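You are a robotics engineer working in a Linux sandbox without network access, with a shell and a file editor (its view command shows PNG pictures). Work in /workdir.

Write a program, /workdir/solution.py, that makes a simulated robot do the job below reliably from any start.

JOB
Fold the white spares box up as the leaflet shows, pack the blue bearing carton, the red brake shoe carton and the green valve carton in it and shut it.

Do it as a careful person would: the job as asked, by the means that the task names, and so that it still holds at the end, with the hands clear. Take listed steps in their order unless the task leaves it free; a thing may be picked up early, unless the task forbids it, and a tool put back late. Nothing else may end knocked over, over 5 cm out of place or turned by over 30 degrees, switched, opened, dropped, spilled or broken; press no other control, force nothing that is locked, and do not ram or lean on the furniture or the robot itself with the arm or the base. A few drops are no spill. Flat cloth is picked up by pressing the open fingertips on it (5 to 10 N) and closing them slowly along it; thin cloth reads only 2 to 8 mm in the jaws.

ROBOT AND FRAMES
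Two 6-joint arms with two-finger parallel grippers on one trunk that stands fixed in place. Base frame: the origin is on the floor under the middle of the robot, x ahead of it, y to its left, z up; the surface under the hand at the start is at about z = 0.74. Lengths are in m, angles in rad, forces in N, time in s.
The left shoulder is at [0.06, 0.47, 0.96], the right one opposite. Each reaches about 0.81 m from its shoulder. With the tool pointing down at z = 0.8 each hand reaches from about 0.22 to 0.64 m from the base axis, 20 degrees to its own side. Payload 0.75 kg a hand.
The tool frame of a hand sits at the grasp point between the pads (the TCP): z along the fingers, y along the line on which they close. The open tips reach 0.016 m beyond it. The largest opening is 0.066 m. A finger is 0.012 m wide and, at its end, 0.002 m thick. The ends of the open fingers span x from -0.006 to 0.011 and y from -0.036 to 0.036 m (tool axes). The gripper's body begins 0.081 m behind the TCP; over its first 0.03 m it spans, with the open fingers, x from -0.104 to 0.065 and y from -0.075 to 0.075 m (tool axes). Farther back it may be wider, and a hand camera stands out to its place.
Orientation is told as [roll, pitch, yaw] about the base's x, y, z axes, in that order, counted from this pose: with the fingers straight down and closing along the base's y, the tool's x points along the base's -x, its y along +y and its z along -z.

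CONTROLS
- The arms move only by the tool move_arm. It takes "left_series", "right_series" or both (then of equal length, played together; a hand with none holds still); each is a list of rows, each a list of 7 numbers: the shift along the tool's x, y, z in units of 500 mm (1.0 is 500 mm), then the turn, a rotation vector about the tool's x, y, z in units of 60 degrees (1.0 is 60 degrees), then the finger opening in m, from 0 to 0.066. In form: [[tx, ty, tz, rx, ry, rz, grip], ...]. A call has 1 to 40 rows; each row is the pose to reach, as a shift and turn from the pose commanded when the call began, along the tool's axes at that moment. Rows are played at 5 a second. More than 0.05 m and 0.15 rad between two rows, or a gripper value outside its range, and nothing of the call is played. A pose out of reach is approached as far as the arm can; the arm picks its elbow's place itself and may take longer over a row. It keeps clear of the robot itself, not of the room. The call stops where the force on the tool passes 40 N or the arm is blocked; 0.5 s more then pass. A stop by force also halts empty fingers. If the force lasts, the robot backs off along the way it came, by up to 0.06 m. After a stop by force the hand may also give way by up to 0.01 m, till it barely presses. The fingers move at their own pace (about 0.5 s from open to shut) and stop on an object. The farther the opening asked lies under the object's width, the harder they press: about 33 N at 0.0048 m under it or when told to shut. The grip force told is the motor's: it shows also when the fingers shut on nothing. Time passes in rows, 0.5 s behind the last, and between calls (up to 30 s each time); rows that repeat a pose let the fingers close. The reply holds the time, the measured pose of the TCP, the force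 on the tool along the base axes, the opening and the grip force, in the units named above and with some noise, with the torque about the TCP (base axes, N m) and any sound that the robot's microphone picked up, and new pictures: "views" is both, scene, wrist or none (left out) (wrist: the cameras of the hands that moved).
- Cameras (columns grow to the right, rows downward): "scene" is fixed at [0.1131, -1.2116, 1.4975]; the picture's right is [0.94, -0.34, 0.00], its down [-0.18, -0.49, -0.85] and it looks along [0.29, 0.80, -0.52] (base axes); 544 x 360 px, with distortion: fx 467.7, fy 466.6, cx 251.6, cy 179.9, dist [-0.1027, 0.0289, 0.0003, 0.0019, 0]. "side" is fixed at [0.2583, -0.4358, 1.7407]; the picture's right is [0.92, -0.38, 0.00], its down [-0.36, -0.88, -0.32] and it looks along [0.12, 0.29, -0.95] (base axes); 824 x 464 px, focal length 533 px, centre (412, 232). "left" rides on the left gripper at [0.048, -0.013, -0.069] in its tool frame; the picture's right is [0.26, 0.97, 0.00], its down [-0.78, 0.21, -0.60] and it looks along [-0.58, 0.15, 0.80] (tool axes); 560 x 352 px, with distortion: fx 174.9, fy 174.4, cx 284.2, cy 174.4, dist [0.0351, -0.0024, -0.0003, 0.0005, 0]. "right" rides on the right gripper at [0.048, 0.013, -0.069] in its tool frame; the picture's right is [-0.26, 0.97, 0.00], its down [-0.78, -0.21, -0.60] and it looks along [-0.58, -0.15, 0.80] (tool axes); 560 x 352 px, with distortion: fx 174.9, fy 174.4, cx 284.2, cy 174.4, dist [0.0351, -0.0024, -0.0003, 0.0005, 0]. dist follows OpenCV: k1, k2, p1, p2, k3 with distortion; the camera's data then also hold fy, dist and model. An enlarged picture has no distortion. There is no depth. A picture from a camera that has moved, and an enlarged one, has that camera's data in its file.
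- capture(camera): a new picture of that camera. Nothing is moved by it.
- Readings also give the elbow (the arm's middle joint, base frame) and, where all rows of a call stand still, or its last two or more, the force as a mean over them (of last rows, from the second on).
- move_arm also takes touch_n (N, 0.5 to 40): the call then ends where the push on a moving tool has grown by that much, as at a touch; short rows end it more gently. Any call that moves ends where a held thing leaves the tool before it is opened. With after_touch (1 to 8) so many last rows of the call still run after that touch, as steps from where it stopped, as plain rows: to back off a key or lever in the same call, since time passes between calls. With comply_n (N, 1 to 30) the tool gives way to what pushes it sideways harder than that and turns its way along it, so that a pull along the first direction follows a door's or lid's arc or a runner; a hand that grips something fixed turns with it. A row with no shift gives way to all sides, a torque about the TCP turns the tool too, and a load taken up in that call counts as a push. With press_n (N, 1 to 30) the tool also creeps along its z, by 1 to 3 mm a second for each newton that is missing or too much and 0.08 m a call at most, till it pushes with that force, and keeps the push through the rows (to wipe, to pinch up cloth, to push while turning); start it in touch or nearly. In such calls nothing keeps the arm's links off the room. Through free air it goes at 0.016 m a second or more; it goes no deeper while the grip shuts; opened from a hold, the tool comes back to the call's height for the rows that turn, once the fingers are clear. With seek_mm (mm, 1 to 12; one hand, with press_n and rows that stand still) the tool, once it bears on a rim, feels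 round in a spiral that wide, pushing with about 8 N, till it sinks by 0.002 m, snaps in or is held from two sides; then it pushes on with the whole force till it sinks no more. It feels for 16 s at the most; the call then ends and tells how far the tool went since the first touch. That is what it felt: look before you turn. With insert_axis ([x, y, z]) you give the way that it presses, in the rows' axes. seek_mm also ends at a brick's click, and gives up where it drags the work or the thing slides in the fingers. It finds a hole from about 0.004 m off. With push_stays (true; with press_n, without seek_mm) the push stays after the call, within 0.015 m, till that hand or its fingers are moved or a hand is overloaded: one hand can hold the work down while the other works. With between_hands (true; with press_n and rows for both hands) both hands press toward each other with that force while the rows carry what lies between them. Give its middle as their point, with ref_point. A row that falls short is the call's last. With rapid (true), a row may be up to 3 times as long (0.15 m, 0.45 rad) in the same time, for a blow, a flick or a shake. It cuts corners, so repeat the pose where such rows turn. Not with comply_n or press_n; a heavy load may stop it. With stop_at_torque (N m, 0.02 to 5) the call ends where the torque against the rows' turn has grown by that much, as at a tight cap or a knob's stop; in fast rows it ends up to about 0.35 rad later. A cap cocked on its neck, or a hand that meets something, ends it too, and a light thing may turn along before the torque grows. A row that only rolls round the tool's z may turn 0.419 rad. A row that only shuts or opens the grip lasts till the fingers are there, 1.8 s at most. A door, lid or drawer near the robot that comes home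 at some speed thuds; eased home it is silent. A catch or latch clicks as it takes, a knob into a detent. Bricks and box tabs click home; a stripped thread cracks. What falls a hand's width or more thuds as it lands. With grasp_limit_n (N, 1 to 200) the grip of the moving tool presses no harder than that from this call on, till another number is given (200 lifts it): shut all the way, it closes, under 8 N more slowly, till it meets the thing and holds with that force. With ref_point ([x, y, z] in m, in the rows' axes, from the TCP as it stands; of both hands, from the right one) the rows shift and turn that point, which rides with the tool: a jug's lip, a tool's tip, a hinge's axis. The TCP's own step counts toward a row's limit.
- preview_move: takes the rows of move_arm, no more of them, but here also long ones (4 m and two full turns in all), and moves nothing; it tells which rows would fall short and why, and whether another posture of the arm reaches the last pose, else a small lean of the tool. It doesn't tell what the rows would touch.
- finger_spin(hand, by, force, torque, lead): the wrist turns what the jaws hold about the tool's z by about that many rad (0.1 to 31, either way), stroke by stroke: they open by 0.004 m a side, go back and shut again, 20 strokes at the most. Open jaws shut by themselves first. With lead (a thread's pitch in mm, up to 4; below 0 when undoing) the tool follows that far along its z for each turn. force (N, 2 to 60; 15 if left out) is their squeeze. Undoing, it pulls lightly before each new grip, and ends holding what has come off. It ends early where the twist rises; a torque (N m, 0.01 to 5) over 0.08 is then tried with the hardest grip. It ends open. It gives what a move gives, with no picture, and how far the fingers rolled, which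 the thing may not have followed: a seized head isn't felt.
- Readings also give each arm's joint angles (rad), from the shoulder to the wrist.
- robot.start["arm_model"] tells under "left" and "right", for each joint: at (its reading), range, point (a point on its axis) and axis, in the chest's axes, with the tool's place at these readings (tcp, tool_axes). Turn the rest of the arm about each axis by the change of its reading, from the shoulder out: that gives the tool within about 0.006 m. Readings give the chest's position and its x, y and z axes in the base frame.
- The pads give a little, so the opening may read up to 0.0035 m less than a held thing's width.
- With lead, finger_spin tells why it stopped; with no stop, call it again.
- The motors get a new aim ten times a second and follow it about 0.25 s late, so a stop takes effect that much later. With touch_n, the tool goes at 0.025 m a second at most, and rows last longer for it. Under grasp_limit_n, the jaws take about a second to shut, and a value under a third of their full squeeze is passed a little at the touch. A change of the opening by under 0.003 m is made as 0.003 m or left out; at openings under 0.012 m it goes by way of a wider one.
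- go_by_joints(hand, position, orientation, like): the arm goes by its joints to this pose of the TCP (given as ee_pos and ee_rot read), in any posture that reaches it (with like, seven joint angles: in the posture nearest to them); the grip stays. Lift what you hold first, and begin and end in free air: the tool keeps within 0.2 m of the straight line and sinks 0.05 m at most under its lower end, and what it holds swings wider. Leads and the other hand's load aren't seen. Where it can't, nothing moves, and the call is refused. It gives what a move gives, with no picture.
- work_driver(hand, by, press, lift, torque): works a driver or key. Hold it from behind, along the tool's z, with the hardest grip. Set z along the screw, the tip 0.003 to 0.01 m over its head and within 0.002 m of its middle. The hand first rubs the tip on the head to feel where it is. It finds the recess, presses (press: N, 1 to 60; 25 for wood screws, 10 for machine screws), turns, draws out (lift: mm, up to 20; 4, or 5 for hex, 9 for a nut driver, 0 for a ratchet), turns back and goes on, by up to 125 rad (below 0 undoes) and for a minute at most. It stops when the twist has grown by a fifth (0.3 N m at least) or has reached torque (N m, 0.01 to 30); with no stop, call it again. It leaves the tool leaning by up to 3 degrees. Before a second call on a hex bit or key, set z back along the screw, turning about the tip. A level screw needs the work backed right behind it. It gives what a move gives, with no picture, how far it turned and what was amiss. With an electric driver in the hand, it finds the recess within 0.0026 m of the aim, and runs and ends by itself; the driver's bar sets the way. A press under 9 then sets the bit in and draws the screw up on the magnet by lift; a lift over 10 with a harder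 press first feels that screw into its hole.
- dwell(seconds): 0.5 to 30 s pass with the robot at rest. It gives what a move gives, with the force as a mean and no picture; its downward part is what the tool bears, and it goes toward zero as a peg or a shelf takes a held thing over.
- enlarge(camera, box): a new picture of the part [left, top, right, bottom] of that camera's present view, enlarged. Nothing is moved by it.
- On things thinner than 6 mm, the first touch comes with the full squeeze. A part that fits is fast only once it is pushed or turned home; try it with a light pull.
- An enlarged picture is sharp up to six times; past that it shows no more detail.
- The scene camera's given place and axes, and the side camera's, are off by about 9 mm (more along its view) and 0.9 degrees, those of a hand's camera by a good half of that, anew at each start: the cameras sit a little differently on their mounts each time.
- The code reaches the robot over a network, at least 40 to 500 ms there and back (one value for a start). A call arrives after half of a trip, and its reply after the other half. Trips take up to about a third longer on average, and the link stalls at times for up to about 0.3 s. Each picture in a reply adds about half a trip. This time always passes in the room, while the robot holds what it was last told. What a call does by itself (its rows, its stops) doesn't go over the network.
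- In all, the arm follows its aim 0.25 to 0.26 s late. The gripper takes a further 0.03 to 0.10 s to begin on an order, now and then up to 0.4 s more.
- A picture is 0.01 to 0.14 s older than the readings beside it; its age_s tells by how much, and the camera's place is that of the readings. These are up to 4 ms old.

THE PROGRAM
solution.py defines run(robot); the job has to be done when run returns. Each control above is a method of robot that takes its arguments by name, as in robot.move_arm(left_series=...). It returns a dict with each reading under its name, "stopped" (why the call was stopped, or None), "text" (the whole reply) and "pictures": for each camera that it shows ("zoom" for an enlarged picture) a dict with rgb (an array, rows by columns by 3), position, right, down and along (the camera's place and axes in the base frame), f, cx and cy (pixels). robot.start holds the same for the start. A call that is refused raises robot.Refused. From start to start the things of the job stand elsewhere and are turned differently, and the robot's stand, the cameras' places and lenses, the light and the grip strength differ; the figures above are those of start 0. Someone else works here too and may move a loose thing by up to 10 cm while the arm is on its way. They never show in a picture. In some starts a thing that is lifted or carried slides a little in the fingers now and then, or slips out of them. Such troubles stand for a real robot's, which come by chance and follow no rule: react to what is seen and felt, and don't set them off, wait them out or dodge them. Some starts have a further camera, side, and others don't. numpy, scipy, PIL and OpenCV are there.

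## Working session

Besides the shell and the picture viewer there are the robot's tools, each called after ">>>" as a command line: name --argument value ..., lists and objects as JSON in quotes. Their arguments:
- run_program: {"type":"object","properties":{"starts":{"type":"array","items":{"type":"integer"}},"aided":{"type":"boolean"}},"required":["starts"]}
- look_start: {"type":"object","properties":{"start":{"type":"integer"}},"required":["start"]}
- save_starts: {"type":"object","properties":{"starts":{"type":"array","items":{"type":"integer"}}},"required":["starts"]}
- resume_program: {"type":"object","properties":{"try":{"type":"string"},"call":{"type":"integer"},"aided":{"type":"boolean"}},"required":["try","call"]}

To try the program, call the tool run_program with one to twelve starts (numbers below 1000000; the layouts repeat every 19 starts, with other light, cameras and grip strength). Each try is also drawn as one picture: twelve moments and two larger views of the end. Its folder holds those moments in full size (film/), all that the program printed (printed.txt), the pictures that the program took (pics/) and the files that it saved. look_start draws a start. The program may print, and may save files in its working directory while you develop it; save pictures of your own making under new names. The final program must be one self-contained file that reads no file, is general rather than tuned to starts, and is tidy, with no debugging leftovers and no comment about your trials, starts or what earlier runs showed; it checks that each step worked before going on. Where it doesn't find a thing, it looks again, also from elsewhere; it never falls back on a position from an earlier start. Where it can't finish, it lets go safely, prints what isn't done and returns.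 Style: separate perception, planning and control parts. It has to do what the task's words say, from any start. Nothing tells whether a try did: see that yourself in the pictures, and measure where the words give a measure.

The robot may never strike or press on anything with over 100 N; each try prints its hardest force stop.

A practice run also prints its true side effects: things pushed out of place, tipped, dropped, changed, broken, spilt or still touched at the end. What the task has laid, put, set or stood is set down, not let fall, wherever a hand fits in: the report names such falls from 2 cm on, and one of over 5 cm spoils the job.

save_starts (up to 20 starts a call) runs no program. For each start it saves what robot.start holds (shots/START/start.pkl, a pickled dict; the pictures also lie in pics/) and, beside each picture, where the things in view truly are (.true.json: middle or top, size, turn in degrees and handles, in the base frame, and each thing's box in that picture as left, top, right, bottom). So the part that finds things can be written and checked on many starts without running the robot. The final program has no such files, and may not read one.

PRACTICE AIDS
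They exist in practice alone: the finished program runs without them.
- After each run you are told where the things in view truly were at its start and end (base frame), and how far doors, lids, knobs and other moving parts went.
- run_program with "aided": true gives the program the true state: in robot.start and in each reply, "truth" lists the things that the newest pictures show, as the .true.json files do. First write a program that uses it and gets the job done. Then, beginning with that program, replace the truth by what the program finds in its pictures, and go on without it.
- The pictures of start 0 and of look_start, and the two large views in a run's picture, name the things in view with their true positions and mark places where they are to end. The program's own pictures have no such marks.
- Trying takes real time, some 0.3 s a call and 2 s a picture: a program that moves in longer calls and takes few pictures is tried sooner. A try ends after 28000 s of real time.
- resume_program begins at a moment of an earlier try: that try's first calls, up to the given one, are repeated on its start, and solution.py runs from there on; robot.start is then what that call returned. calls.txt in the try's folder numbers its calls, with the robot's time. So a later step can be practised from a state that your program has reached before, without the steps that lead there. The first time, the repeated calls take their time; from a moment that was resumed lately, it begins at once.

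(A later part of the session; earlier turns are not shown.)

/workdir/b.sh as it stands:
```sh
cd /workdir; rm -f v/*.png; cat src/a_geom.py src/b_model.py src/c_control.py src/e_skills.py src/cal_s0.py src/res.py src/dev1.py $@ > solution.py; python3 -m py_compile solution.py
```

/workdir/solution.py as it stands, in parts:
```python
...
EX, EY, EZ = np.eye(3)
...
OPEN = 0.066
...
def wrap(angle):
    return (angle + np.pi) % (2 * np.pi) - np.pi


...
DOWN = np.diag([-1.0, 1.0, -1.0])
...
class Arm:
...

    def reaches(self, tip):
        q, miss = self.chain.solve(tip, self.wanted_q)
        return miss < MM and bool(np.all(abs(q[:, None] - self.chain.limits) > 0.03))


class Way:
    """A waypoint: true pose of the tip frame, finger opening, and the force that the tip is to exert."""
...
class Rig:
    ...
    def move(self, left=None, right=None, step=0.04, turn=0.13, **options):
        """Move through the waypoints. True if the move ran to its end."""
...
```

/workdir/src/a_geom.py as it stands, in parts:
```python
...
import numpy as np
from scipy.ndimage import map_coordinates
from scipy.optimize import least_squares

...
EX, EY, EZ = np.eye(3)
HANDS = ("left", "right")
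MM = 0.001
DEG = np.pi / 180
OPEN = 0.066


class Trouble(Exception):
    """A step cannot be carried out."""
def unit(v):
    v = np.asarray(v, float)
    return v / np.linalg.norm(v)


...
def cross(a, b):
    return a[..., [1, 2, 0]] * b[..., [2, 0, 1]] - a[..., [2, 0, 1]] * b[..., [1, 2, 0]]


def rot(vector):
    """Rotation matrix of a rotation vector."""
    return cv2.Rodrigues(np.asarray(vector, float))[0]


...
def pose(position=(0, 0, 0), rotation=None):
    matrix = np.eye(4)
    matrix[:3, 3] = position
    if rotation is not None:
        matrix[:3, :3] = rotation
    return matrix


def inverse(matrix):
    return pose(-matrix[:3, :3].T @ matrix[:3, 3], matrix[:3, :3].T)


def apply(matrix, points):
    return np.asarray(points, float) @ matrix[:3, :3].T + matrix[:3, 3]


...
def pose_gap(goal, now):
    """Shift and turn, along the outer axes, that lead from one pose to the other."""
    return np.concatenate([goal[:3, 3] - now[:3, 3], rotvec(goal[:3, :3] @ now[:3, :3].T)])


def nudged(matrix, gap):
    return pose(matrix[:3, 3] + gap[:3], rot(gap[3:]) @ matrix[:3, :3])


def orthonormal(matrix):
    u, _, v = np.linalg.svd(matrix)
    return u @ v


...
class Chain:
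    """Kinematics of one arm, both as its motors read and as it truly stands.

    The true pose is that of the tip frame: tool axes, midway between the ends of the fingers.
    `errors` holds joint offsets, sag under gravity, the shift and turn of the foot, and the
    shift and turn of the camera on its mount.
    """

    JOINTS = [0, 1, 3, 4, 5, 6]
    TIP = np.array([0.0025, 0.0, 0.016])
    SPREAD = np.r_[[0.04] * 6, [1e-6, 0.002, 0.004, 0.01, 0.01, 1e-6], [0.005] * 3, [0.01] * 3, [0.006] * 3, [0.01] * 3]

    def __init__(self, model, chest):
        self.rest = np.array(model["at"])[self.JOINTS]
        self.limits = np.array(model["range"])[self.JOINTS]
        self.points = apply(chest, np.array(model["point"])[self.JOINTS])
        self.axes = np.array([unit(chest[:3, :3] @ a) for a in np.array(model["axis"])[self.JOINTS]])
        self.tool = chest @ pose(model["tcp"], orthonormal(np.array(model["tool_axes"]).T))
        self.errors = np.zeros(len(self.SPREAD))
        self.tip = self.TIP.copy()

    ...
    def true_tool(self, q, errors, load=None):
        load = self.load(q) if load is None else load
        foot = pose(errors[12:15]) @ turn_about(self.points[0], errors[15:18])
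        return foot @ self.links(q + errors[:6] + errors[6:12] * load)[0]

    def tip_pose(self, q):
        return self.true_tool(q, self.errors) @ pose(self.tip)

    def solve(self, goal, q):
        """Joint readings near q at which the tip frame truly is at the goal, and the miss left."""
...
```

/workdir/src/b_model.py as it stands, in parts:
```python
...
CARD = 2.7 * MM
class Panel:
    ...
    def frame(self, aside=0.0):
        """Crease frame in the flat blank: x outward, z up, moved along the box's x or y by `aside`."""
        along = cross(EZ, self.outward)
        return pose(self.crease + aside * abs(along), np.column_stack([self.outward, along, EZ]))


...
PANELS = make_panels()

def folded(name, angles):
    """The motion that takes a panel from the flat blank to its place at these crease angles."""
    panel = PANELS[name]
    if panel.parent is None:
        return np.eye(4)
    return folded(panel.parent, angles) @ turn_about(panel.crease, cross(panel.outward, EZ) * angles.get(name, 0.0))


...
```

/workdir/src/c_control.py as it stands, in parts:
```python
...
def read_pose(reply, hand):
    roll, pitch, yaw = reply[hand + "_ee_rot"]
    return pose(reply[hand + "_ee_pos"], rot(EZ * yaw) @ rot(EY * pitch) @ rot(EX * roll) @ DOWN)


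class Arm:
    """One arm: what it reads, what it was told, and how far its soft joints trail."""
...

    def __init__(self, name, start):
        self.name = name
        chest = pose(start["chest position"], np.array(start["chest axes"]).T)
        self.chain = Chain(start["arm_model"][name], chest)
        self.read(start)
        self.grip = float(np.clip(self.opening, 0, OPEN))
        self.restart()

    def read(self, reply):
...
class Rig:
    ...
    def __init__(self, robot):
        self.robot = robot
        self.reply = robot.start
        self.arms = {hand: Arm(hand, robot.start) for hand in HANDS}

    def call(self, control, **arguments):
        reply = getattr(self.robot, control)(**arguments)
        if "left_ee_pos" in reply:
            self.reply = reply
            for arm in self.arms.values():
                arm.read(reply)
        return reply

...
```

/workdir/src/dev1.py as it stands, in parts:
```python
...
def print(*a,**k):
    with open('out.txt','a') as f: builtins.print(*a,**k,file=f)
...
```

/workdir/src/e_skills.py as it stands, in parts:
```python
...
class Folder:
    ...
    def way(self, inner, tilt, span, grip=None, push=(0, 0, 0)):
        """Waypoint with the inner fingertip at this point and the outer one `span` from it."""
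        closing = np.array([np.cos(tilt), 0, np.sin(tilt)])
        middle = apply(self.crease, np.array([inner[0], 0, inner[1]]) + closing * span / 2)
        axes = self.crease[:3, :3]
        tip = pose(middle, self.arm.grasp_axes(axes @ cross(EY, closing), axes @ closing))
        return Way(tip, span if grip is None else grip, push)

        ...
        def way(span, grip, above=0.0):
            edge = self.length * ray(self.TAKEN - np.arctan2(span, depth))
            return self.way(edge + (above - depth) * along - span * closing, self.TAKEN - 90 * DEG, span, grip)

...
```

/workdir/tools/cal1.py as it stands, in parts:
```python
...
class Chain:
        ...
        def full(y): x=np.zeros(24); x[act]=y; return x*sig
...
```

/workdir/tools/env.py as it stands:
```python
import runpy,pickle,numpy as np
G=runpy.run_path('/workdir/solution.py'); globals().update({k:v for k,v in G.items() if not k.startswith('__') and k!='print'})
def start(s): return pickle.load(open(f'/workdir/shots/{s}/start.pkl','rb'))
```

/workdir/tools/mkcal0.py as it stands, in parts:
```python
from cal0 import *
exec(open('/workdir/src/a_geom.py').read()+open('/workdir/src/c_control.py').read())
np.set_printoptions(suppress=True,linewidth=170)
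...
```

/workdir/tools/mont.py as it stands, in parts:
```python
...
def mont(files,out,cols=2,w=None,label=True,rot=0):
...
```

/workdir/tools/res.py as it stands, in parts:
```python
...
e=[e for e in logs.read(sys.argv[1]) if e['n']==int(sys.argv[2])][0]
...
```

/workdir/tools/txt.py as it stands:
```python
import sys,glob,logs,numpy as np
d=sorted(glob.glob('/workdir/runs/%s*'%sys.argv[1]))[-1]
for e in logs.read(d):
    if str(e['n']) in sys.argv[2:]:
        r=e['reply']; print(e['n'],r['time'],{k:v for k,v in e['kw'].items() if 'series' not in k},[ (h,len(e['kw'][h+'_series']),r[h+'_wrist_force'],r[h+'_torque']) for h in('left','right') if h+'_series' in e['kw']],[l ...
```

View /workdir/v/a.png

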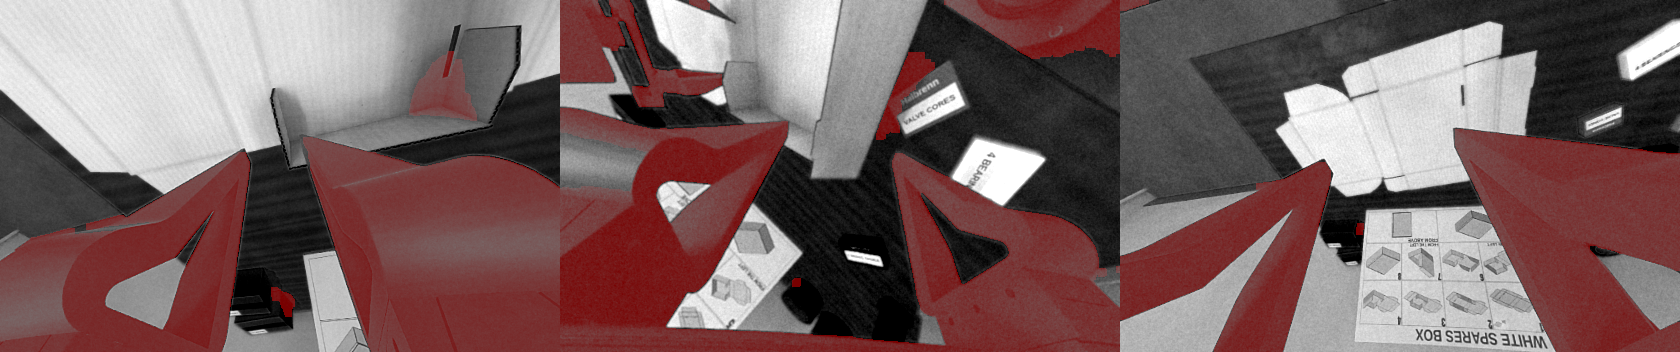

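```bash
cd /workdir && mkdir -p old && cp -r src exp b.sh tools/mock.py old/ && cat > src/c_percept.py <<'E'


# ======================================================================================
# Perception
# ======================================================================================

WOOD_TINT = 0.63
CELL = 3 * MM
GRID = np.stack(np.meshgrid(np.arange(0.0, 0.85, CELL), np.arange(-0.8, 0.6, CELL), [TABLE], indexing="ij"), -1)[:, :, 0]


def disc(radius):
    return cv2.getStructuringElement(cv2.MORPH_ELLIPSE, (2 * radius + 1,) * 2)


def cells(points):
    """Column and row in the table's grid."""
    return ((points - GRID[0, 0]) / CELL)[..., 1::-1]


def white_of(picture):
    """The colour that a camera gives to white card, from a picture that shows some."""
    rgb = cv2.blur(np.float32(picture["rgb"]), (5, 5)).reshape(-1, 3)
    rgb = rgb[rgb.max(1) < 248]
    white = np.median(rgb[rgb.min(1) >= np.percentile(rgb.min(1), 94)], 0)
    return white / white.mean()


class View:
    """A picture of a hand camera, with the camera's pose and the joint readings that go with it."""

    def __init__(self, picture, white, chain, q):
        self.lens, self.q, self.pose = picture, q, chain.camera_pose(q, chain.errors)
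        self.rgb = np.float32(picture["rgb"] / white)
        smooth = cv2.GaussianBlur(self.rgb, (0, 0), 1.0)
        level = np.percentile(smooth.max(2), 90)
        self.rgb, self.smooth = self.rgb / level, smooth / level
        self.white = self.rgb[..., 2] - WOOD_TINT * self.rgb[..., 0]
        dark = cv2.morphologyEx(np.uint8(self.smooth.max(2) < 0.3), cv2.MORPH_OPEN, disc(3))
        self.clear = np.float32(1 - cv2.dilate(dark, disc(3)))

    def project(self, points, camera=None):
        """Pixels of points; those that the lens does not take in come to lie far outside the picture."""
        camera, lens = self.pose if camera is None else camera, self.lens
        local = (points - camera[:3, 3]) @ camera[:3, :3]
        x, y = (local[..., i] / np.maximum(local[..., 2], 1e-4) for i in (0, 1))
        k1, k2, p1, p2, k3 = lens.get("dist", np.zeros(5))
        r2 = np.minimum(x * x + y * y, 4.0)
        gain = 1 + r2 * (k1 + r2 * (k2 + r2 * k3))
        x, y = x * gain + 2 * p1 * x * y + p2 * (r2 + 2 * x * x), y * gain + 2 * p2 * x * y + p1 * (r2 + 2 * y * y)
        pixels = np.stack([lens["cx"] + lens["f"] * x, lens["cy"] + lens.get("fy", lens["f"]) * y], -1) - 0.5
        return np.where(r2[..., None] < 4.0, pixels, -999.0)

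    def flatten(self, image, height=0.0):
        """An image laid onto the table's grid, as if all that it shows lay at this height."""
        return pick(image, self.project(GRID + height * EZ))


def pick(image, pixels):
    """Values of an image at a two-dimensional array of pixels; zero outside it."""
    if not pixels.size:
        return np.zeros(pixels.shape[:2], np.float32)
    return cv2.remap(np.float32(image), np.float32(pixels), None, cv2.INTER_LINEAR)


def panel_features():
    """Bounding planes of every panel, which of them are cut edges, and points spread along all edges."""
    planes = np.tile([0.0, 0.0, 1.0, -9.0], (len(PANELS), 10, 1))
    cut, samples = np.zeros(planes.shape[:2], bool), []
    for index, (name, panel) in enumerate(PANELS.items()):
        hinged = [other for other in PANELS.values() if other.parent == name or (other is panel and panel.parent)]
        planes[index, :2] = [0, 0, 1, -CARD], [0, 0, -1, 0]
        for side, (a, b) in enumerate(zip(panel.outline, np.roll(panel.outline, -1, 0)), 2):
            length, tangent = np.linalg.norm(b - a), unit(b - a)
            normal = cross(tangent, EZ)
            planes[index, side] = [*normal, -normal @ a]
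            cut[index, side] = not any(abs(([a, b] - other.crease) @ other.outward).max() < MM for other in hinged)
            for run in np.linspace(3 * MM, length - 3 * MM, int(length / (7 * MM))):
                for face in (-1, 1, 0) if cut[index, side] else (-1, 1):
                    samples.append([index, face, *(a + run * tangent + face * CARD / 2 * EZ), *tangent])
    return planes, cut, np.array(samples)


class Shape:
    """The box at a given pose and given crease angles."""

    PLANES, CUT, SAMPLES = panel_features()
    CARRIES = {name: np.array([name in lineage(other) for other in PANELS]) for name in PANELS}

    def __init__(self, place, angles):
        self.pose, self.angles = place, angles
        self.frames = np.array([place @ folded(name, angles) for name in PANELS])

    def bent(self, angles):
        return Shape(self.pose, {**self.angles, **angles})

    def corners(self):
        return [apply(frame, panel.outline) for frame, panel in zip(self.frames, PANELS.values())]

    def cast(self, eye, points):
        """For the rays from the eye through the points: whether they meet a white face, and at what share of the way."""
        normals = self.PLANES[..., :3] @ self.frames[:, :3, :3].transpose(0, 2, 1)
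        height = np.einsum("psi,pi->ps", normals, eye - self.frames[:, :3, 3]) + self.PLANES[..., 3]
        rays = np.float32(points - eye).T
        white, nearest = np.zeros(len(points), bool), np.full(len(points), np.inf, np.float32)
        for normal, above, cut in zip(np.float32(normals), np.float32(height), self.CUT):
            rate = normal @ rays + np.float32(1e-12)
            share = -above[:, None] / rate
            entries = np.where(rate < 0, share, 0)
            entry = entries.max(0)
            hit = (entry < np.where(rate < 0, np.inf, share).min(0)) & (entry < nearest)
            nearest[hit], white[hit] = entry[hit], ~cut[entries[:, hit].argmax(0)]
        return white, nearest


class Edges:
    """The edges of a shape that a view should show: steps from white card to something else, and dark cuts on white."""

    PROBES = np.array([-3.5, -0.4, 0.4, 3.5])
    TAPS = np.arange(-8, 9) / 2
    STEP = np.float32(-TAPS * np.exp(-TAPS ** 2 / 4) / 3.9)[None]
    LINE = np.float32((TAPS ** 2 / 2 - 1) * np.exp(-TAPS ** 2 / 4) / 3.4)[None]

    def __init__(self, shape, view, panels):
        self.view, eye = view, view.pose[:3, 3]
        samples = shape.SAMPLES[panels[shape.SAMPLES[:, 0].astype(int)]]
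        panel, frames = samples[:, 0].astype(int), shape.frames[samples[:, 0].astype(int)]
        point = np.einsum("nij,nj->ni", frames[:, :3, :3], samples[:, 2:5]) + frames[:, :3, 3]
        tangent = np.einsum("nij,nj->ni", frames[:, :3, :3], samples[:, 5:])
        across = cross(tangent, point - eye)
        across /= np.linalg.norm(across, axis=1, keepdims=True)
        pixel = view.project(point)
        along = view.project(point + MM * tangent) - pixel
        normal = along[:, ::-1] * [1, -1] / (np.linalg.norm(along, axis=1, keepdims=True) + 1e-9)
        scale = np.sum((view.project(point + MM * across) - pixel) * normal, 1) / MM
        keep = np.flatnonzero(pick(view.clear, pixel[:, None] + normal[:, None] * self.PROBES[:, None]).min(1) > 0.9)
        probes = point[keep, None] + (across[keep] / scale[keep, None])[:, None] * self.PROBES[:, None]
        white, share = (part.reshape(-1, 4) for part in shape.cast(eye, probes.reshape(-1, 3)))
        pattern = white @ [8, 4, 2, 1]
        usable = np.where(samples[keep, 1] == 0, pattern == 9, (pattern == 12) | (pattern == 3))
        usable &= share[:, 1:3].min(1) > 0.975
        keep, self.sign = keep[usable], (1 * white[:, 0] - white[:, 3])[usable]
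        self.panel, self.point, self.pixel, self.normal = panel[keep], point[keep], pixel[keep], normal[keep]
        self.gradient = across[keep] * scale[keep, None]

    def match(self, reach):
        """How many pixels off each edge is found, and how distinct it is, from 0 to 1."""
        if not len(self.point):
            return np.zeros(0), np.zeros(0)
        offsets = np.arange(-reach - 4, reach + 4.1, 0.5)
        pixels = self.pixel[:, None] + self.normal[:, None] * offsets[:, None]
        profile, window = pick(self.view.white, pixels), np.ones((1, 11), np.uint8)
        step = self.sign[:, None] * cv2.filter2D(profile, -1, self.STEP)
        line = 2 * cv2.filter2D(profile, -1, self.LINE - self.LINE.mean())
        contrast = np.where(self.sign[:, None] == 0, line, step) * cv2.erode(pick(self.view.clear, pixels), window[:, :5])
        level = np.maximum(cv2.dilate(profile, window), 0.09)
        contrast, level, offsets = contrast[:, 8:-8], level[:, 8:-8], offsets[8:-8]
        peaks = (contrast[:, 1:-1] >= contrast[:, :-2]) & (contrast[:, 1:-1] > contrast[:, 2:])
        merit = peaks * (contrast / np.sqrt(level) * (1 - 0.4 * abs(offsets) / reach))[:, 1:-1]
        rows, best = np.arange(len(merit)), merit.argmax(1) + 1
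        before, peak, after = (contrast[rows, best + i] for i in (-1, 0, 1))
        fine = 0.25 * (after - before) / np.maximum(2 * peak - before - after, 1e-6)
        return offsets[best] + np.clip(fine, -0.25, 0.25), (merit.max(1) > 0) * np.clip(peak / level[rows, best] * 5 - 1, 0, 1)

    def found(self):
        return self.match(2.0)[1]


EVERY_PANEL = np.ones(len(PANELS), bool)


def refine(shape, views, reaches, place_spread, angle_spread, camera_spread, panels=EVERY_PANEL):
    """Fit the box's place and crease angles, and the poses of the views, to the edges that the views show.

    The spreads tell how far each may be off. Gives the new shape and the last normal matrix; views change in place.
    """
    names = list(angle_spread)
    spread = np.r_[place_spread, list(angle_spread.values()), np.tile(camera_spread, len(views))]
    moved, first = np.zeros(len(spread)), 3 + len(names)
    for reach in reaches:
        rows, misses, trust = [], [], []
        for number, view in enumerate(views):
            edges = Edges(shape, view, panels)
            row = np.zeros((len(edges.point), len(spread)))
            row[:, :2] = edges.gradient[:, :2]
            row[:, 2] = cross(edges.point - shape.pose[:3, 3], edges.gradient)[:, 2]
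            for column, name in enumerate(names, 3):
                crease = shape.frames[list(PANELS).index(name)] @ PANELS[name].frame()
                turn = -cross(edges.point - crease[:3, 3], edges.gradient) @ crease[:3, 1]
                row[:, column] = turn * shape.CARRIES[name][edges.panel]
            row[:, first + 6 * number:][:, :6] = -np.c_[edges.gradient, cross(edges.point - view.pose[:3, 3], edges.gradient)]
            miss, distinct = edges.match(reach)
            rows, misses, trust = rows + [row], misses + [miss], trust + [distinct]
        rows, misses, trust = np.vstack(rows), np.concatenate(misses), np.concatenate(trust)
        step = np.zeros(len(spread))
        for noise in np.geomspace(reach, max(0.6, reach / 6), 6):
            weights = trust / (noise ** 2 + (misses - rows @ step) ** 2) / 3
            normal = rows.T @ (rows * weights[:, None])
            step = np.linalg.solve(normal + np.diag(spread ** -2.0), rows.T @ (weights * misses) - moved / spread ** 2)
        moved += step
        shape = Shape(nudged(shape.pose, np.r_[step[:2], 0, 0, 0, step[2]]),
                      {**shape.angles, **{name: shape.angles[name] + change for name, change in zip(names, step[3:])}})
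        for view, change in zip(views, step[first:].reshape(-1, 6)):
            view.pose = nudged(view.pose, change)
    return shape, normal


def support(shape, views, panels=EVERY_PANEL):
    """How many of the shape's edge points the views bear out, and how many they should."""
    found = np.concatenate([Edges(shape, view, panels).found() for view in views])
    return found.sum(), len(found)


def search_table(shape, views):
    """The shape moved to where on the whole table its silhouette fits the views best."""
    maps = [view.flatten(np.clip((view.smooth[..., 2] / (view.smooth[..., 0] + 0.02) - 0.83) / 0.08, -1, 1) * view.clear *
                         np.clip(view.smooth[..., 0] / 0.7, 0, 1)) for view in views]
    middle = np.round(cells(shape.pose[:3, 3])).astype(int)
    half, best = int(0.39 / CELL), (-np.inf, shape.pose)
    for yaw in np.arange(-60, 61, 3) * DEG:
        place = pose(GRID[middle[1], middle[0]], rot(EZ * yaw))
        corners, score = Shape(place, shape.angles).corners(), 0
        for view, evidence in zip(views, maps):
            eye, inside = view.pose[:3, 3], np.zeros((2 * half + 1,) * 2, np.uint8)
            for points in corners:
                shadow = eye + (points - eye) * (eye[2] - TABLE) / np.maximum(eye[2] - points[:, 2:], 0.03)
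                cv2.fillConvexPoly(inside, np.int32(np.round(cells(shadow) - middle + half)), 1)
            score = score + cv2.filter2D(evidence, -1, np.float32(3.0 * inside - 2.0 * cv2.dilate(inside, disc(6))),
                                         borderType=cv2.BORDER_CONSTANT)
        row, column = np.unravel_index(score.argmax(), score.shape)
        if score.max() > best[0]:
            best = score.max(), pose(GRID[row, column], place[:3, :3])
    return Shape(best[1], shape.angles)


def locate_camera(shape, view):
    """Pose of a view's camera in the box frame and the covariance of that pose, or None if the box does not fit."""
    shape = search_table(shape, [view])
    shape, normal = refine(shape, [view], (20, 16, 12, 8, 5, 3, 2), [1e-6] * 3, {}, [0.015] * 3 + [0.07] * 3)
    found, expected = support(shape, [view])
    if found < max(50, 0.7 * expected):
        return None
    axes = np.kron(np.eye(2), shape.pose[:3, :3].T)
    return inverse(shape.pose) @ view.pose, axes @ np.linalg.inv(normal[3:, 3:] + 10 * np.eye(6)) @ axes.T


def find_fingertips(views, chain):
    """Pixels of the two open fingertips: the outermost points of what is dark in every view."""
    brightest = np.sort([view.rgb.max(2) for view in views], 0)[-2]
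    fine = cv2.resize(brightest, None, fx=3, fy=3, interpolation=cv2.INTER_CUBIC)
    dark = (np.argwhere(fine < 0.55)[:, ::-1] - 1) / 3
    tips = []
    for corner in chain.TIP + chain.CORNERS:
        pixel, ahead = views[0].project(np.array([corner, corner + 0.01 * EZ]), chain.mount)
        near = dark[np.linalg.norm(dark - pixel, axis=1) < 30]
        if not len(near):
            raise Trouble("a fingertip does not show in its hand's camera")
        run = near @ unit(ahead - pixel)
        tips.append(near[run > run.max() - 0.8].mean(0) + 0.8 * unit(ahead - pixel))
    return np.array(tips)


def fit_arms(chains, sightings, place):
    """Set the errors of both arms from sightings (hand, view, camera pose in the box frame, its covariance).

    Gives the box's pose and how badly each sighting fits.
    """
    play = np.diag([0.5 * MM] * 3 + [0.15 * DEG] * 3) ** 2
    whiteners = [np.linalg.inv(np.linalg.cholesky(covariance + play)) for *_, covariance in sightings]
    loads = [chains[hand].load(view.q) for hand, view, *_ in sightings]

    def unpack(x):
        return dict(zip(HANDS, x[3:].reshape(2, -1) * Chain.SPREAD)), nudged(place, np.r_[x[:2], 0, 0, 0, x[2]])

    def misfits(x):
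        errors, box = unpack(x)
        return np.array([whitener @ pose_gap(seen, inverse(box) @ chains[hand].camera_pose(view.q, errors[hand], load))
                         for (hand, view, seen, _), whitener, load in zip(sightings, whiteners, loads)])

    x = least_squares(lambda x: np.r_[misfits(x).ravel(), x], np.zeros(3 + 2 * len(Chain.SPREAD)),
                      loss="soft_l1", f_scale=3, ftol=1e-4).x
    errors, box = unpack(x)
    for hand, chain in chains.items():
        chain.errors = errors[hand]
    return box, np.linalg.norm(misfits(x), axis=1)


def fit_tip(chain, views):
    """Set where the fingers end, from where the calibrated camera sees them."""
    seen, camera = find_fingertips(views, chain), nudged(chain.mount, chain.errors[18:])
    chain.tip = least_squares(lambda tip: (views[0].project(tip + chain.CORNERS, camera) - seen).ravel(), chain.TIP).x
E
python3 - <<'E'
s=open('/workdir/src/a_geom.py').read()
s=s.replace("from scipy.ndimage import map_coordinates\n","").replace("OPEN = 0.066\n","OPEN = 0.066\nTABLE = 0.74\n")
s=s.replace("    SPREAD = np.r_","    CORNERS = np.array([[0.0046, -0.0338, 0.0], [0.0046, 0.0338, 0.0]])\n    SPREAD = np.r_")
s=s.replace("def __init__(self, model, chest):\n","def __init__(self, model, chest, mount):\n        self.mount = mount\n")
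s=s.replace("    def tip_pose(self, q):","""    def camera_pose(self, q, errors, load=None):
        return self.true_tool(q, errors, load) @ nudged(self.mount, errors[18:])

    def tip_pose(self, q):""")
open('/workdir/src/a_geom.py','w').write(s.rstrip()+"\n")
s=open('/workdir/src/b_model.py').read()
s=s.replace('def folded(name, angles):','''def lineage(name):
    """A panel and those that it hangs on."""
    return [name] + (lineage(PANELS[name].parent) if PANELS[name].parent else [])


def folded(name, angles):''')
open('/workdir/src/b_model.py','w').write("\n\n"+s.strip()+"\n")
s=open('/workdir/src/c_control.py').read()
s=s.replace('''        self.chain = Chain(start["arm_model"][name], chest)
''','''        camera = pose(picture["position"], orthonormal(np.array([picture[axis] for axis in ("right", "down", "along")]).T))
        self.chain = Chain(start["arm_model"][name], chest, inverse(read_pose(start, name)) @ camera)
        self.white = None
''').replace("def __init__(self, name, start):","def __init__(self, name, start, picture):")
s=s.replace('''        self.arms = {hand: Arm(hand, robot.start) for hand in HANDS}
''','''        self.arms = {hand: Arm(hand, robot.start, robot.start["pictures"][hand]) for hand in HANDS}
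''')
s+='''
    def view(self, hand):
        picture, arm = self.call("capture", camera=hand)["pictures"][hand], self.arms[hand]
        if arm.white is None:
            arm.white = white_of(picture)
        return View(picture, arm.white, arm.chain, arm.q)
'''
open('/workdir/src/d_control.py','w').write("\n\n"+s.strip()+"\n")
E
rm src/c_control.py; python3 tools/txt.py 047 246 | head -30; cat tools/logs.py
cat > tools/t1.py <<'E'
import sys,time,pickle,json,glob
exec(''.join(open('/workdir/src/'+f).read() for f in ('a_geom.py','b_model.py','c_percept.py','d_control.py')))
from mont import mont
from PIL import Image
np.set_printoptions(suppress=True,linewidth=170)
def draw(shape,view,panels=EVERY_PANEL):
    im=np.uint8(np.clip(view.rgb*200,0,255)).copy(); e=Edges(shape,view,panels); f=e.found()
    for u,g,s in zip(e.pixel,f,e.sign): cv2.circle(im,tuple((u*16).astype(int)),14,((0,200,0) if s else (0,120,255)) if g>.5 else (255,0,0),-1,cv2.LINE_AA,4)
    return Image.fromarray(im)
if __name__=='__main__':
  ims=[]
  for s in range(24):
    st=pickle.load(open(f'/workdir/shots/{s}/start.pkl','rb')); o=[]
    for h in HANDS:
        p=st['pictures'][h]; a=Arm(h,st,p); v=View(p,white_of(p),a.chain,a.q); P0=v.pose
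        t=time.time(); sh=search_table(Shape(pose([0.42,-0.1,TABLE]),{n:0. for n in PANELS}),[v]); t1=time.time()
        sh,N=refine(sh,[v],(20,16,12,8,5,3,2),[1e-6]*3,{},[0.015]*3+[0.07]*3); t2=time.time()
        f,n=support(sh,[v]); o+=[h[0],sh.pose[:2,3].round(2),'%d/%d'%(f,n),'%.2f'%np.median(abs(Edges(sh,v,EVERY_PANEL).match(3)[0]))]
        if h=='right' and (f<.8*n or s<2): ims.append(draw(sh,v))
    print(s,*o,'%.2f %.2f'%(t1-t,t2-t1))
  mont(ims[:6],'/workdir/v/a.png',3)
E
python3 tools/t1.py
```

```text
import pickle
def read(d):
    L=[]
    with open(d+'/log.pkl','rb') as f:
        while f.peek(1): L.append(pickle.load(f))
    return L
0 l [ 0.47 -0.15] 36/36 0.11 r [ 0.46 -0.13] 254/254 0.14 0.54 0.05
1 l [ 0.41 -0.12] 83/85 0.19 r [ 0.4  -0.13] 243/245 0.11 0.52 0.05
2 l [ 0.47 -0.11] 48/53 0.07 r [ 0.45 -0.09] 249/249 0.12 0.52 0.07
3 l [ 0.42 -0.1 ] 95/108 0.39 r [ 0.43 -0.11] 241/243 0.15 0.52 0.05
4 l [ 0.4  -0.04] 82/92 0.39 r [ 0.37 -0.06] 155/159 0.11 0.54 0.05
5 l [ 0.46 -0.13] 23/36 0.71 r [ 0.46 -0.13] 244/244 0.11 0.56 0.06
6 l [ 0.46 -0.07] 37/37 0.08 r [ 0.48 -0.09] 225/230 0.13 0.84 0.07
7 l [ 0.38 -0.14] 63/65 0.25 r [ 0.41 -0.18] 268/268 0.12 0.65 0.05
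8 l [ 0.42 -0.04] 10/59 2.25 r [ 0.41 -0.07] 224/226 0.15 0.51 0.05
9 l [ 0.43 -0.1 ] 130/130 0.25 r [ 0.42 -0.11] 267/268 0.13 0.53 0.05
10 l [ 0.5  -0.08] 14/38 2.17 r [ 0.44 -0.11] 143/144 0.12 0.57 0.05
11 l [ 0.4  -0.19] 44/44 0.23 r [ 0.38 -0.17] 154/159 0.15 0.74 0.07
12 l [ 0.39 -0.08] 210/210 0.10 r [ 0.4  -0.09] 170/177 0.12 0.75 0.07
13 l [ 0.41 -0.02] 43/47 0.21 r [ 0.44 -0.03] 240/248 0.13 0.79 0.08
14 l [ 0.41 -0.06] 70/72 0.11 r [ 0.39 -0.09] 242/243 0.12 0.75 0.08
15 l [ 0.47 -0.12] 45/45 0.08 r [ 0.45 -0.11] 242/244 0.12 0.77 0.08
16 l [ 0.36 -0.09] 87/94 0.22 r [ 0.4  -0.12] 246/248 0.11 0.73 0.08
17 l [ 0.49 -0.19] 175/175 0.16 r [ 0.44 -0.16] 189/195 0.14 0.74 0.07
18 l [ 0.48 -0.09] 37/40 0.15 r [ 0.41 -0.11] 245/246 0.11 0.74 0.08
19 l [ 0.48 -0.17] 75/75 0.17 r [ 0.46 -0.13] 260/260 0.13 0.73 0.08
20 l [ 0.44 -0.12] 61/66 0.20 r [ 0.4  -0.11] 215/216 0.15 0.74 0.08
21 l [ 0.45 -0.1 ] 30/37 0.11 r [ 0.45 -0.07] 239/241 0.13 0.73 0.07
22 l [ 0.49 -0.06] 5/53 2.14 r [ 0.43 -0.11] 231/232 0.16 0.72 0.07
23 l [ 0.39 -0.05] 67/73 0.27 r [ 0.36 -0.06] 231/234 0.12 0.58 0.05Traceback (most recent call last):
  File "/workdir/tools/txt.py", line 5, in <module>
    r=e['reply']; print(e['n'],r['time'],{k:v for k,v in e['kw'].items() if 'series' not in k},[ (h,len(e['kw'][h+'_series']),r[h+'_wrist_force'],r[h+'_torque']) for h in('left','right') if h+'_series' in e['kw']],[l for l in r['text'].split('\n') if not l.startswith(('left_','right_','chest','time','truth'))])
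                               ~^^^^^^^^
KeyError: 'time'
```

View /workdir/v/a.png

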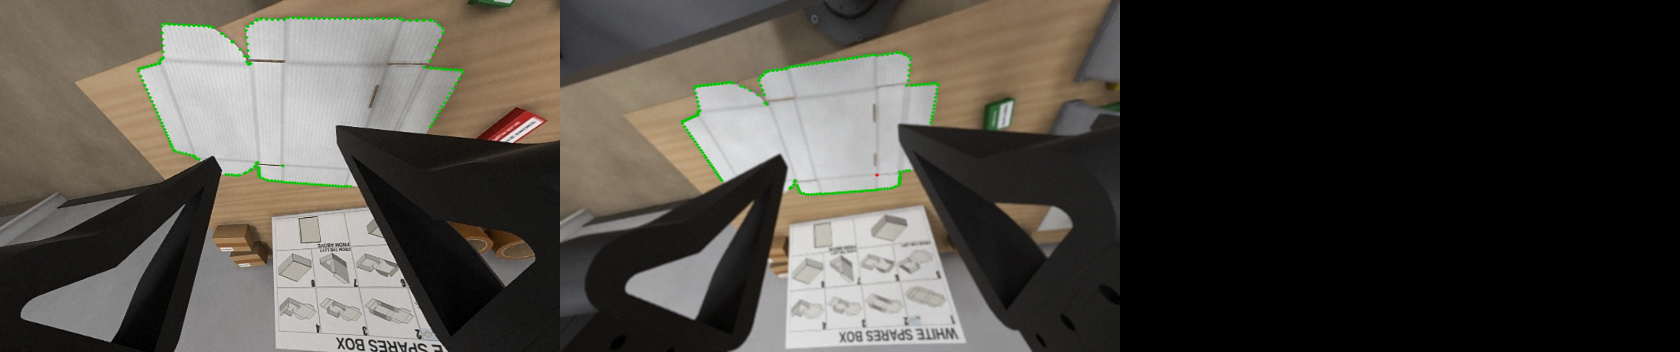

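```bash
cd /workdir && cat > src/e_survey.py <<'E'


# ======================================================================================
# Looking around
# ======================================================================================

FLAT = {name: 0.0 for name in PANELS}


def aloft(point, lean=0.0, sideways=0.0, roll=0.0, arm=None):
    """Waypoint with open fingers that point down, leaning away from the arm's shoulder and across that way."""
    outward = EX if arm is None else arm.outward(point)
    return Way(pose(point, rot(cross(outward, EZ) * lean + outward * sideways) @ rot(EZ * roll) @ DOWN), OPEN)


PARKED = {"left": aloft([0.30, 0.30, TABLE + 0.27]), "right": aloft([0.32, -0.42, TABLE + 0.27])}


def sight_blank(rig, hand, shape, count):
    """Look at the flat blank from many postures of one arm."""
    arm, dice = rig.arms[hand], np.random.default_rng(count)
    low, high = {"left": ((0.28, -0.10, 0.09), (0.48, 0.10, 0.20)), "right": ((0.29, -0.42, 0.07), (0.52, 0.0, 0.20))}[hand]
    middle = -np.sign(arm.chain.points[0, 1]) * 45 * DEG
    probe, sightings = rig.view(hand), []
    for roll in middle + np.linspace(-80, 80, count) * DEG:
        choices = []
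        for _ in range(60):
            way = aloft(dice.uniform(low, high) + TABLE * EZ, *dice.uniform((-25, -30), (35, 30)) * DEG, roll, arm)
            if arm.reaches(way.tip):
                probe.pose = way.tip @ pose(-Chain.TIP) @ arm.chain.mount
                choices.append((len(Edges(shape, probe, EVERY_PANEL).point), way))
                if choices[-1][0] > 130:
                    break
        rig.move(**{hand: [max(choices, key=lambda choice: choice[0])[1]] * 2})
        view = rig.view(hand)
        camera = locate_camera(shape, view)
        if camera:
            sightings.append((hand, view, *camera))
    rig.move(**{hand: [PARKED[hand]]})
    return sightings


def calibrate(rig):
    """Find the blank and learn from it how far the hands truly lie from their readings."""
    chains = {hand: arm.chain for hand, arm in rig.arms.items()}
    shape = Shape(pose([0.42, -0.1, TABLE]), FLAT)
    for count in (16, 13, 14):
        sightings = []
        for hand, y in (("right", -0.15), ("left", 0.04)):
            rig.move(**{**{other: [PARKED[other]] for other in HANDS}, hand: [aloft([0.31, y, TABLE + 0.29])]})
            if hand == "right":
                shape = search_table(shape, [rig.view(hand)])
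            sightings += sight_blank(rig, hand, shape, count)
        views = {hand: [view for name, view, *_ in sightings if name == hand] for hand in HANDS}
        if min(map(len, views.values())) < 7:
            continue
        place, misfits = fit_arms(chains, sightings, shape.pose)
        if np.percentile(misfits, 90) < 8 or True:
            for hand in HANDS:
                fit_tip(chains[hand], views[hand])
            return Shape(place, FLAT)
    raise Trouble("the flat box is not to be found")
E
python3 - <<'E'
s=open('/workdir/src/d_control.py').read()
s=s.replace('''    def reaches(self, tip):
        q, miss = self.chain.solve(tip, self.wanted_q)
        return miss < MM and bool(np.all(abs(q[:, None] - self.chain.limits) > 0.03))
''','''    def outward(self, point):
        """The level direction from the shoulder to a point."""
        return unit((point - self.chain.points[0]) * [1, 1, 0])

    def reaches(self, tip):
        """Whether the tip gets there with the elbow and the wrist still bent."""
        q, miss = self.chain.solve(tip, self.chain.rest)
        return miss < MM and q[2] > 0.65 and q[4] > 0.2 and bool(np.all(abs(q[:, None] - self.chain.limits) > 0.03))
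''')
open('/workdir/src/d_control.py','w').write(s)
E
cat > src/dev.py <<'E'


import pickle,builtins,time as _time
np.set_printoptions(suppress=True,linewidth=200)
def print(*a,**k):
    with open('out.txt','a') as f: builtins.print(*a,**k,file=f)
def dump(name,x):
    with open(name,'ab') as f: pickle.dump(x,f)
NAMES={'right back ear':'near back ear','right side':'near side','back wall':'back','right lid wing':'near wing','right front ear':'near front ear','lid':'lid','front wall':'front','left back ear':'far back ear','left side':'far side','left lid wing':'far wing','left front ear':'far front ear','inner wall':'inner','wall top':'top','lid flap':'flap'}
short=lambda n: ''.join(w[0] for w in n.split()) if ' ' in n else n
_Rig=Rig
T0=_time.time()
class Rig(_Rig):
    quiet=False
    def __init__(s,robot):
        global RIG; RIG=s
        _Rig.__init__(s,robot); s.n=0; s.ang={}; s.B=np.eye(4); s.shown={}; s.things={}; s.npic=0
        s.truth(robot.start)
    def truth(s,r):
        T=r.get('truth') or []; A=[];W=[];b=None
        for t in T:
            s.things[t['name']]=t
            if t['name']=='white spares box': b=t; A.append(0); W.append(complex(*t['centre'][:2]))
            elif t['name'][17:] in NAMES: s.ang[NAMES[t['name'][17:]]]=t['now']*DEG
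        PV={'back wall':-81.5j,'front wall':81.5j,'right side':-101.5,'left side':101.5}
        for t in T:
            if t['name'][17:] in PV: A.append(PV[t['name'][17:]]*MM); W.append(complex(*t['pivot'][:2]))
        if b:
            A=np.array(A);W=np.array(W); y0=(b['yaw']-180)*DEG
            yaw=wrap(y0+np.clip(wrap(np.angle(((W-W.mean())*np.conj(A-A.mean())).sum())-y0),-.5*DEG,.5*DEG)*(len(A)>2)); c=W.mean()-A.mean()*np.exp(1j*yaw)
            s.B=pose([c.real,c.imag,0.74],rot(EZ*yaw)); s.bs='box %.3f %.3f %.1f'%(c.real,c.imag,yaw/DEG)+(' tilt %s'%b['tilt'] if b['tilt'] else '')
    def view(s,hand):
        v=_Rig.view(s,hand); v.id=(hand,s.npic-1); v.hand=hand; v.sense=s.arms[hand].sense; v.wh=s.arms[hand].white; return v
    def call(s,name,**kw):
        r=_Rig.call(s,name,**kw); s.n+=1; s.truth(r); o=[]; s.npic+=name=='capture'
        for h,a in s.arms.items():
            if h+'_series' in kw and not s.quiet:
                Bi=inverse(BOX.pose if 'BOX' in globals() else s.B); f=lambda v:'(%s)'%' '.join('%.0f'%x for x in v)
                o+=[h[0]+f((Bi@a.tip)[:3,3]*1000),'e'+f(Bi[:3,:3]@(a.tip-a.wanted)[:3,3]*1000),'g%.1f/%.0f'%(a.opening*1000,a.squeeze)]
        if hasattr(s,'bs') and (np.abs(pose_gap(s.B,s.shown.get('B',np.eye(4)))*[1,1,1,0,0,.1]).max()>0.002 or 'tilt' in s.bs and r.get('truth')): o.append(s.bs); s.shown['B']=s.B
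        for k,v in s.ang.items():
            if abs(v-s.shown.get(k,0))>1.4*DEG: o.append('%s %.0f'%(short(k),v/DEG)); s.shown[k]=v
        for k,t in s.things.items():
            if 'carton' in k and k.split()[0] in ('red','green','blue') and np.abs(np.array(t['centre'])-s.shown.get(k,0)).max()>0.0025:
                o.append('%s %s %s%s'%(k.split()[0],t['centre'],t['yaw'],' tilt %s'%t['tilt'] if t.get('tilt') else '')); s.shown[k]=np.array(t['centre'])
        if r.get('stopped'): o.append('STOP '+r['stopped'][:110])
        o+=[k+str(r[k]) for k in r if 'out of reach' in k]+[l for l in r.get('text','').split('\n') if 'heard' in l]
        if o: print(s.n,'t%.0f'%s.reply['time'],*o)
        dump('log.pkl',dict(n=s.n,name=name,kw=kw,ang=dict(s.ang),B=s.B,wall=_time.time()-T0,cpu=_time.process_time(),arms={h:dict(aim=a.aim,wanted_q=a.wanted_q,q=a.q,sense=a.sense,push=a.push,grip=a.grip,trims=a.trims,white=a.white) for h,a in s.arms.items()},
            box=(BOX.pose,dict(BOX.angles)) if 'BOX' in globals() else None,reply={k:v for k,v in r.items() if k not in('pictures','truth')}))
        return r
def vrec(v): return dict(id=v.id,q=v.q,sense=v.sense,white=v.wh)
_fit_arms=fit_arms
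def fit_arms(chains,sightings,place):
    box,m=_fit_arms(chains,sightings,place); g=pose_gap(box,RIG.B); RIG.gauge=box@inverse(RIG.B)
    print('CAL gauge',(g[:2]*1000).round(1),round(g[5]/DEG,2),[sum(s[0]==h for s in sightings) for h in HANDS],m.round(1))
    dump('sight.pkl',([(h,vrec(v),T,C) for h,v,T,C in sightings],place,RIG.B)); return box,m
_calibrate=calibrate
def calibrate(rig):
    rig.quiet=True; sh=_calibrate(rig); rig.quiet=False
    for h,a in rig.arms.items(): print('CAL',h,'tip',(a.chain.tip*1000).round(1),'mount',(a.chain.errors[18:21]*1000).round(1),'joints',(a.chain.errors[:6]/DEG).round(1),'wall %.0f cpu %.0f'%(_time.time()-T0,_time.process_time()))
    dump('cal.pkl',{h:a.chain.__dict__ for h,a in rig.arms.items()}); return sh
E
cat > exp/c1.py <<'E'
def run(robot): calibrate(Rig(robot))
E
cat > b.sh <<'E'
cd /workdir; rm -f v/*.png; cat src/[a-z]_*.py src/dev.py $@ > solution.py; python3 -m py_compile solution.py
E
mv src/e_skills.py old/e_skills_b.py; sh b.sh exp/c1.py; python3 - <<'E'
import sys; sys.path.insert(0,'/workdir/tools')
from env import *
st=start(0); a=Arm('left',st,st['pictures']['left'])
for r in (.5,.55,.58,.6,.61,.62):
    print(r,[ (a.chain.solve(aloft(np.array([.06+r*.5,.47-r*.866,TABLE+z])).tip,a.chain.rest)[0][[2,4]].round(2)) for z in (0.01,.1,.2,.29)])
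E
```

```text
0.5 [array([1.39, 0.98]), array([1.33, 1.18]), array([1.15, 1.46]), array([0.82, 1.78])]
0.55 [array([1.05, 1.15]), array([0.98, 1.35]), array([0.72, 1.65]), array([0.08, 2.11])]
0.58 [array([0.77, 1.29]), array([0.67, 1.5 ]), array([0.43, 1.78]), array([0.03, 2.11])]
0.6 [array([0.45, 1.45]), array([0.03, 1.85]), array([0.03, 1.97]), array([0.03, 2.1 ])]
0.61 [array([0.03, 1.81]), array([0.21, 1.72]), array([0.03, 1.96]), array([0.03, 2.09])]
0.62 [array([0.13, 1.62]), array([0.07, 1.78]), array([0.03, 1.96]), array([0.03, 2.08])]
```

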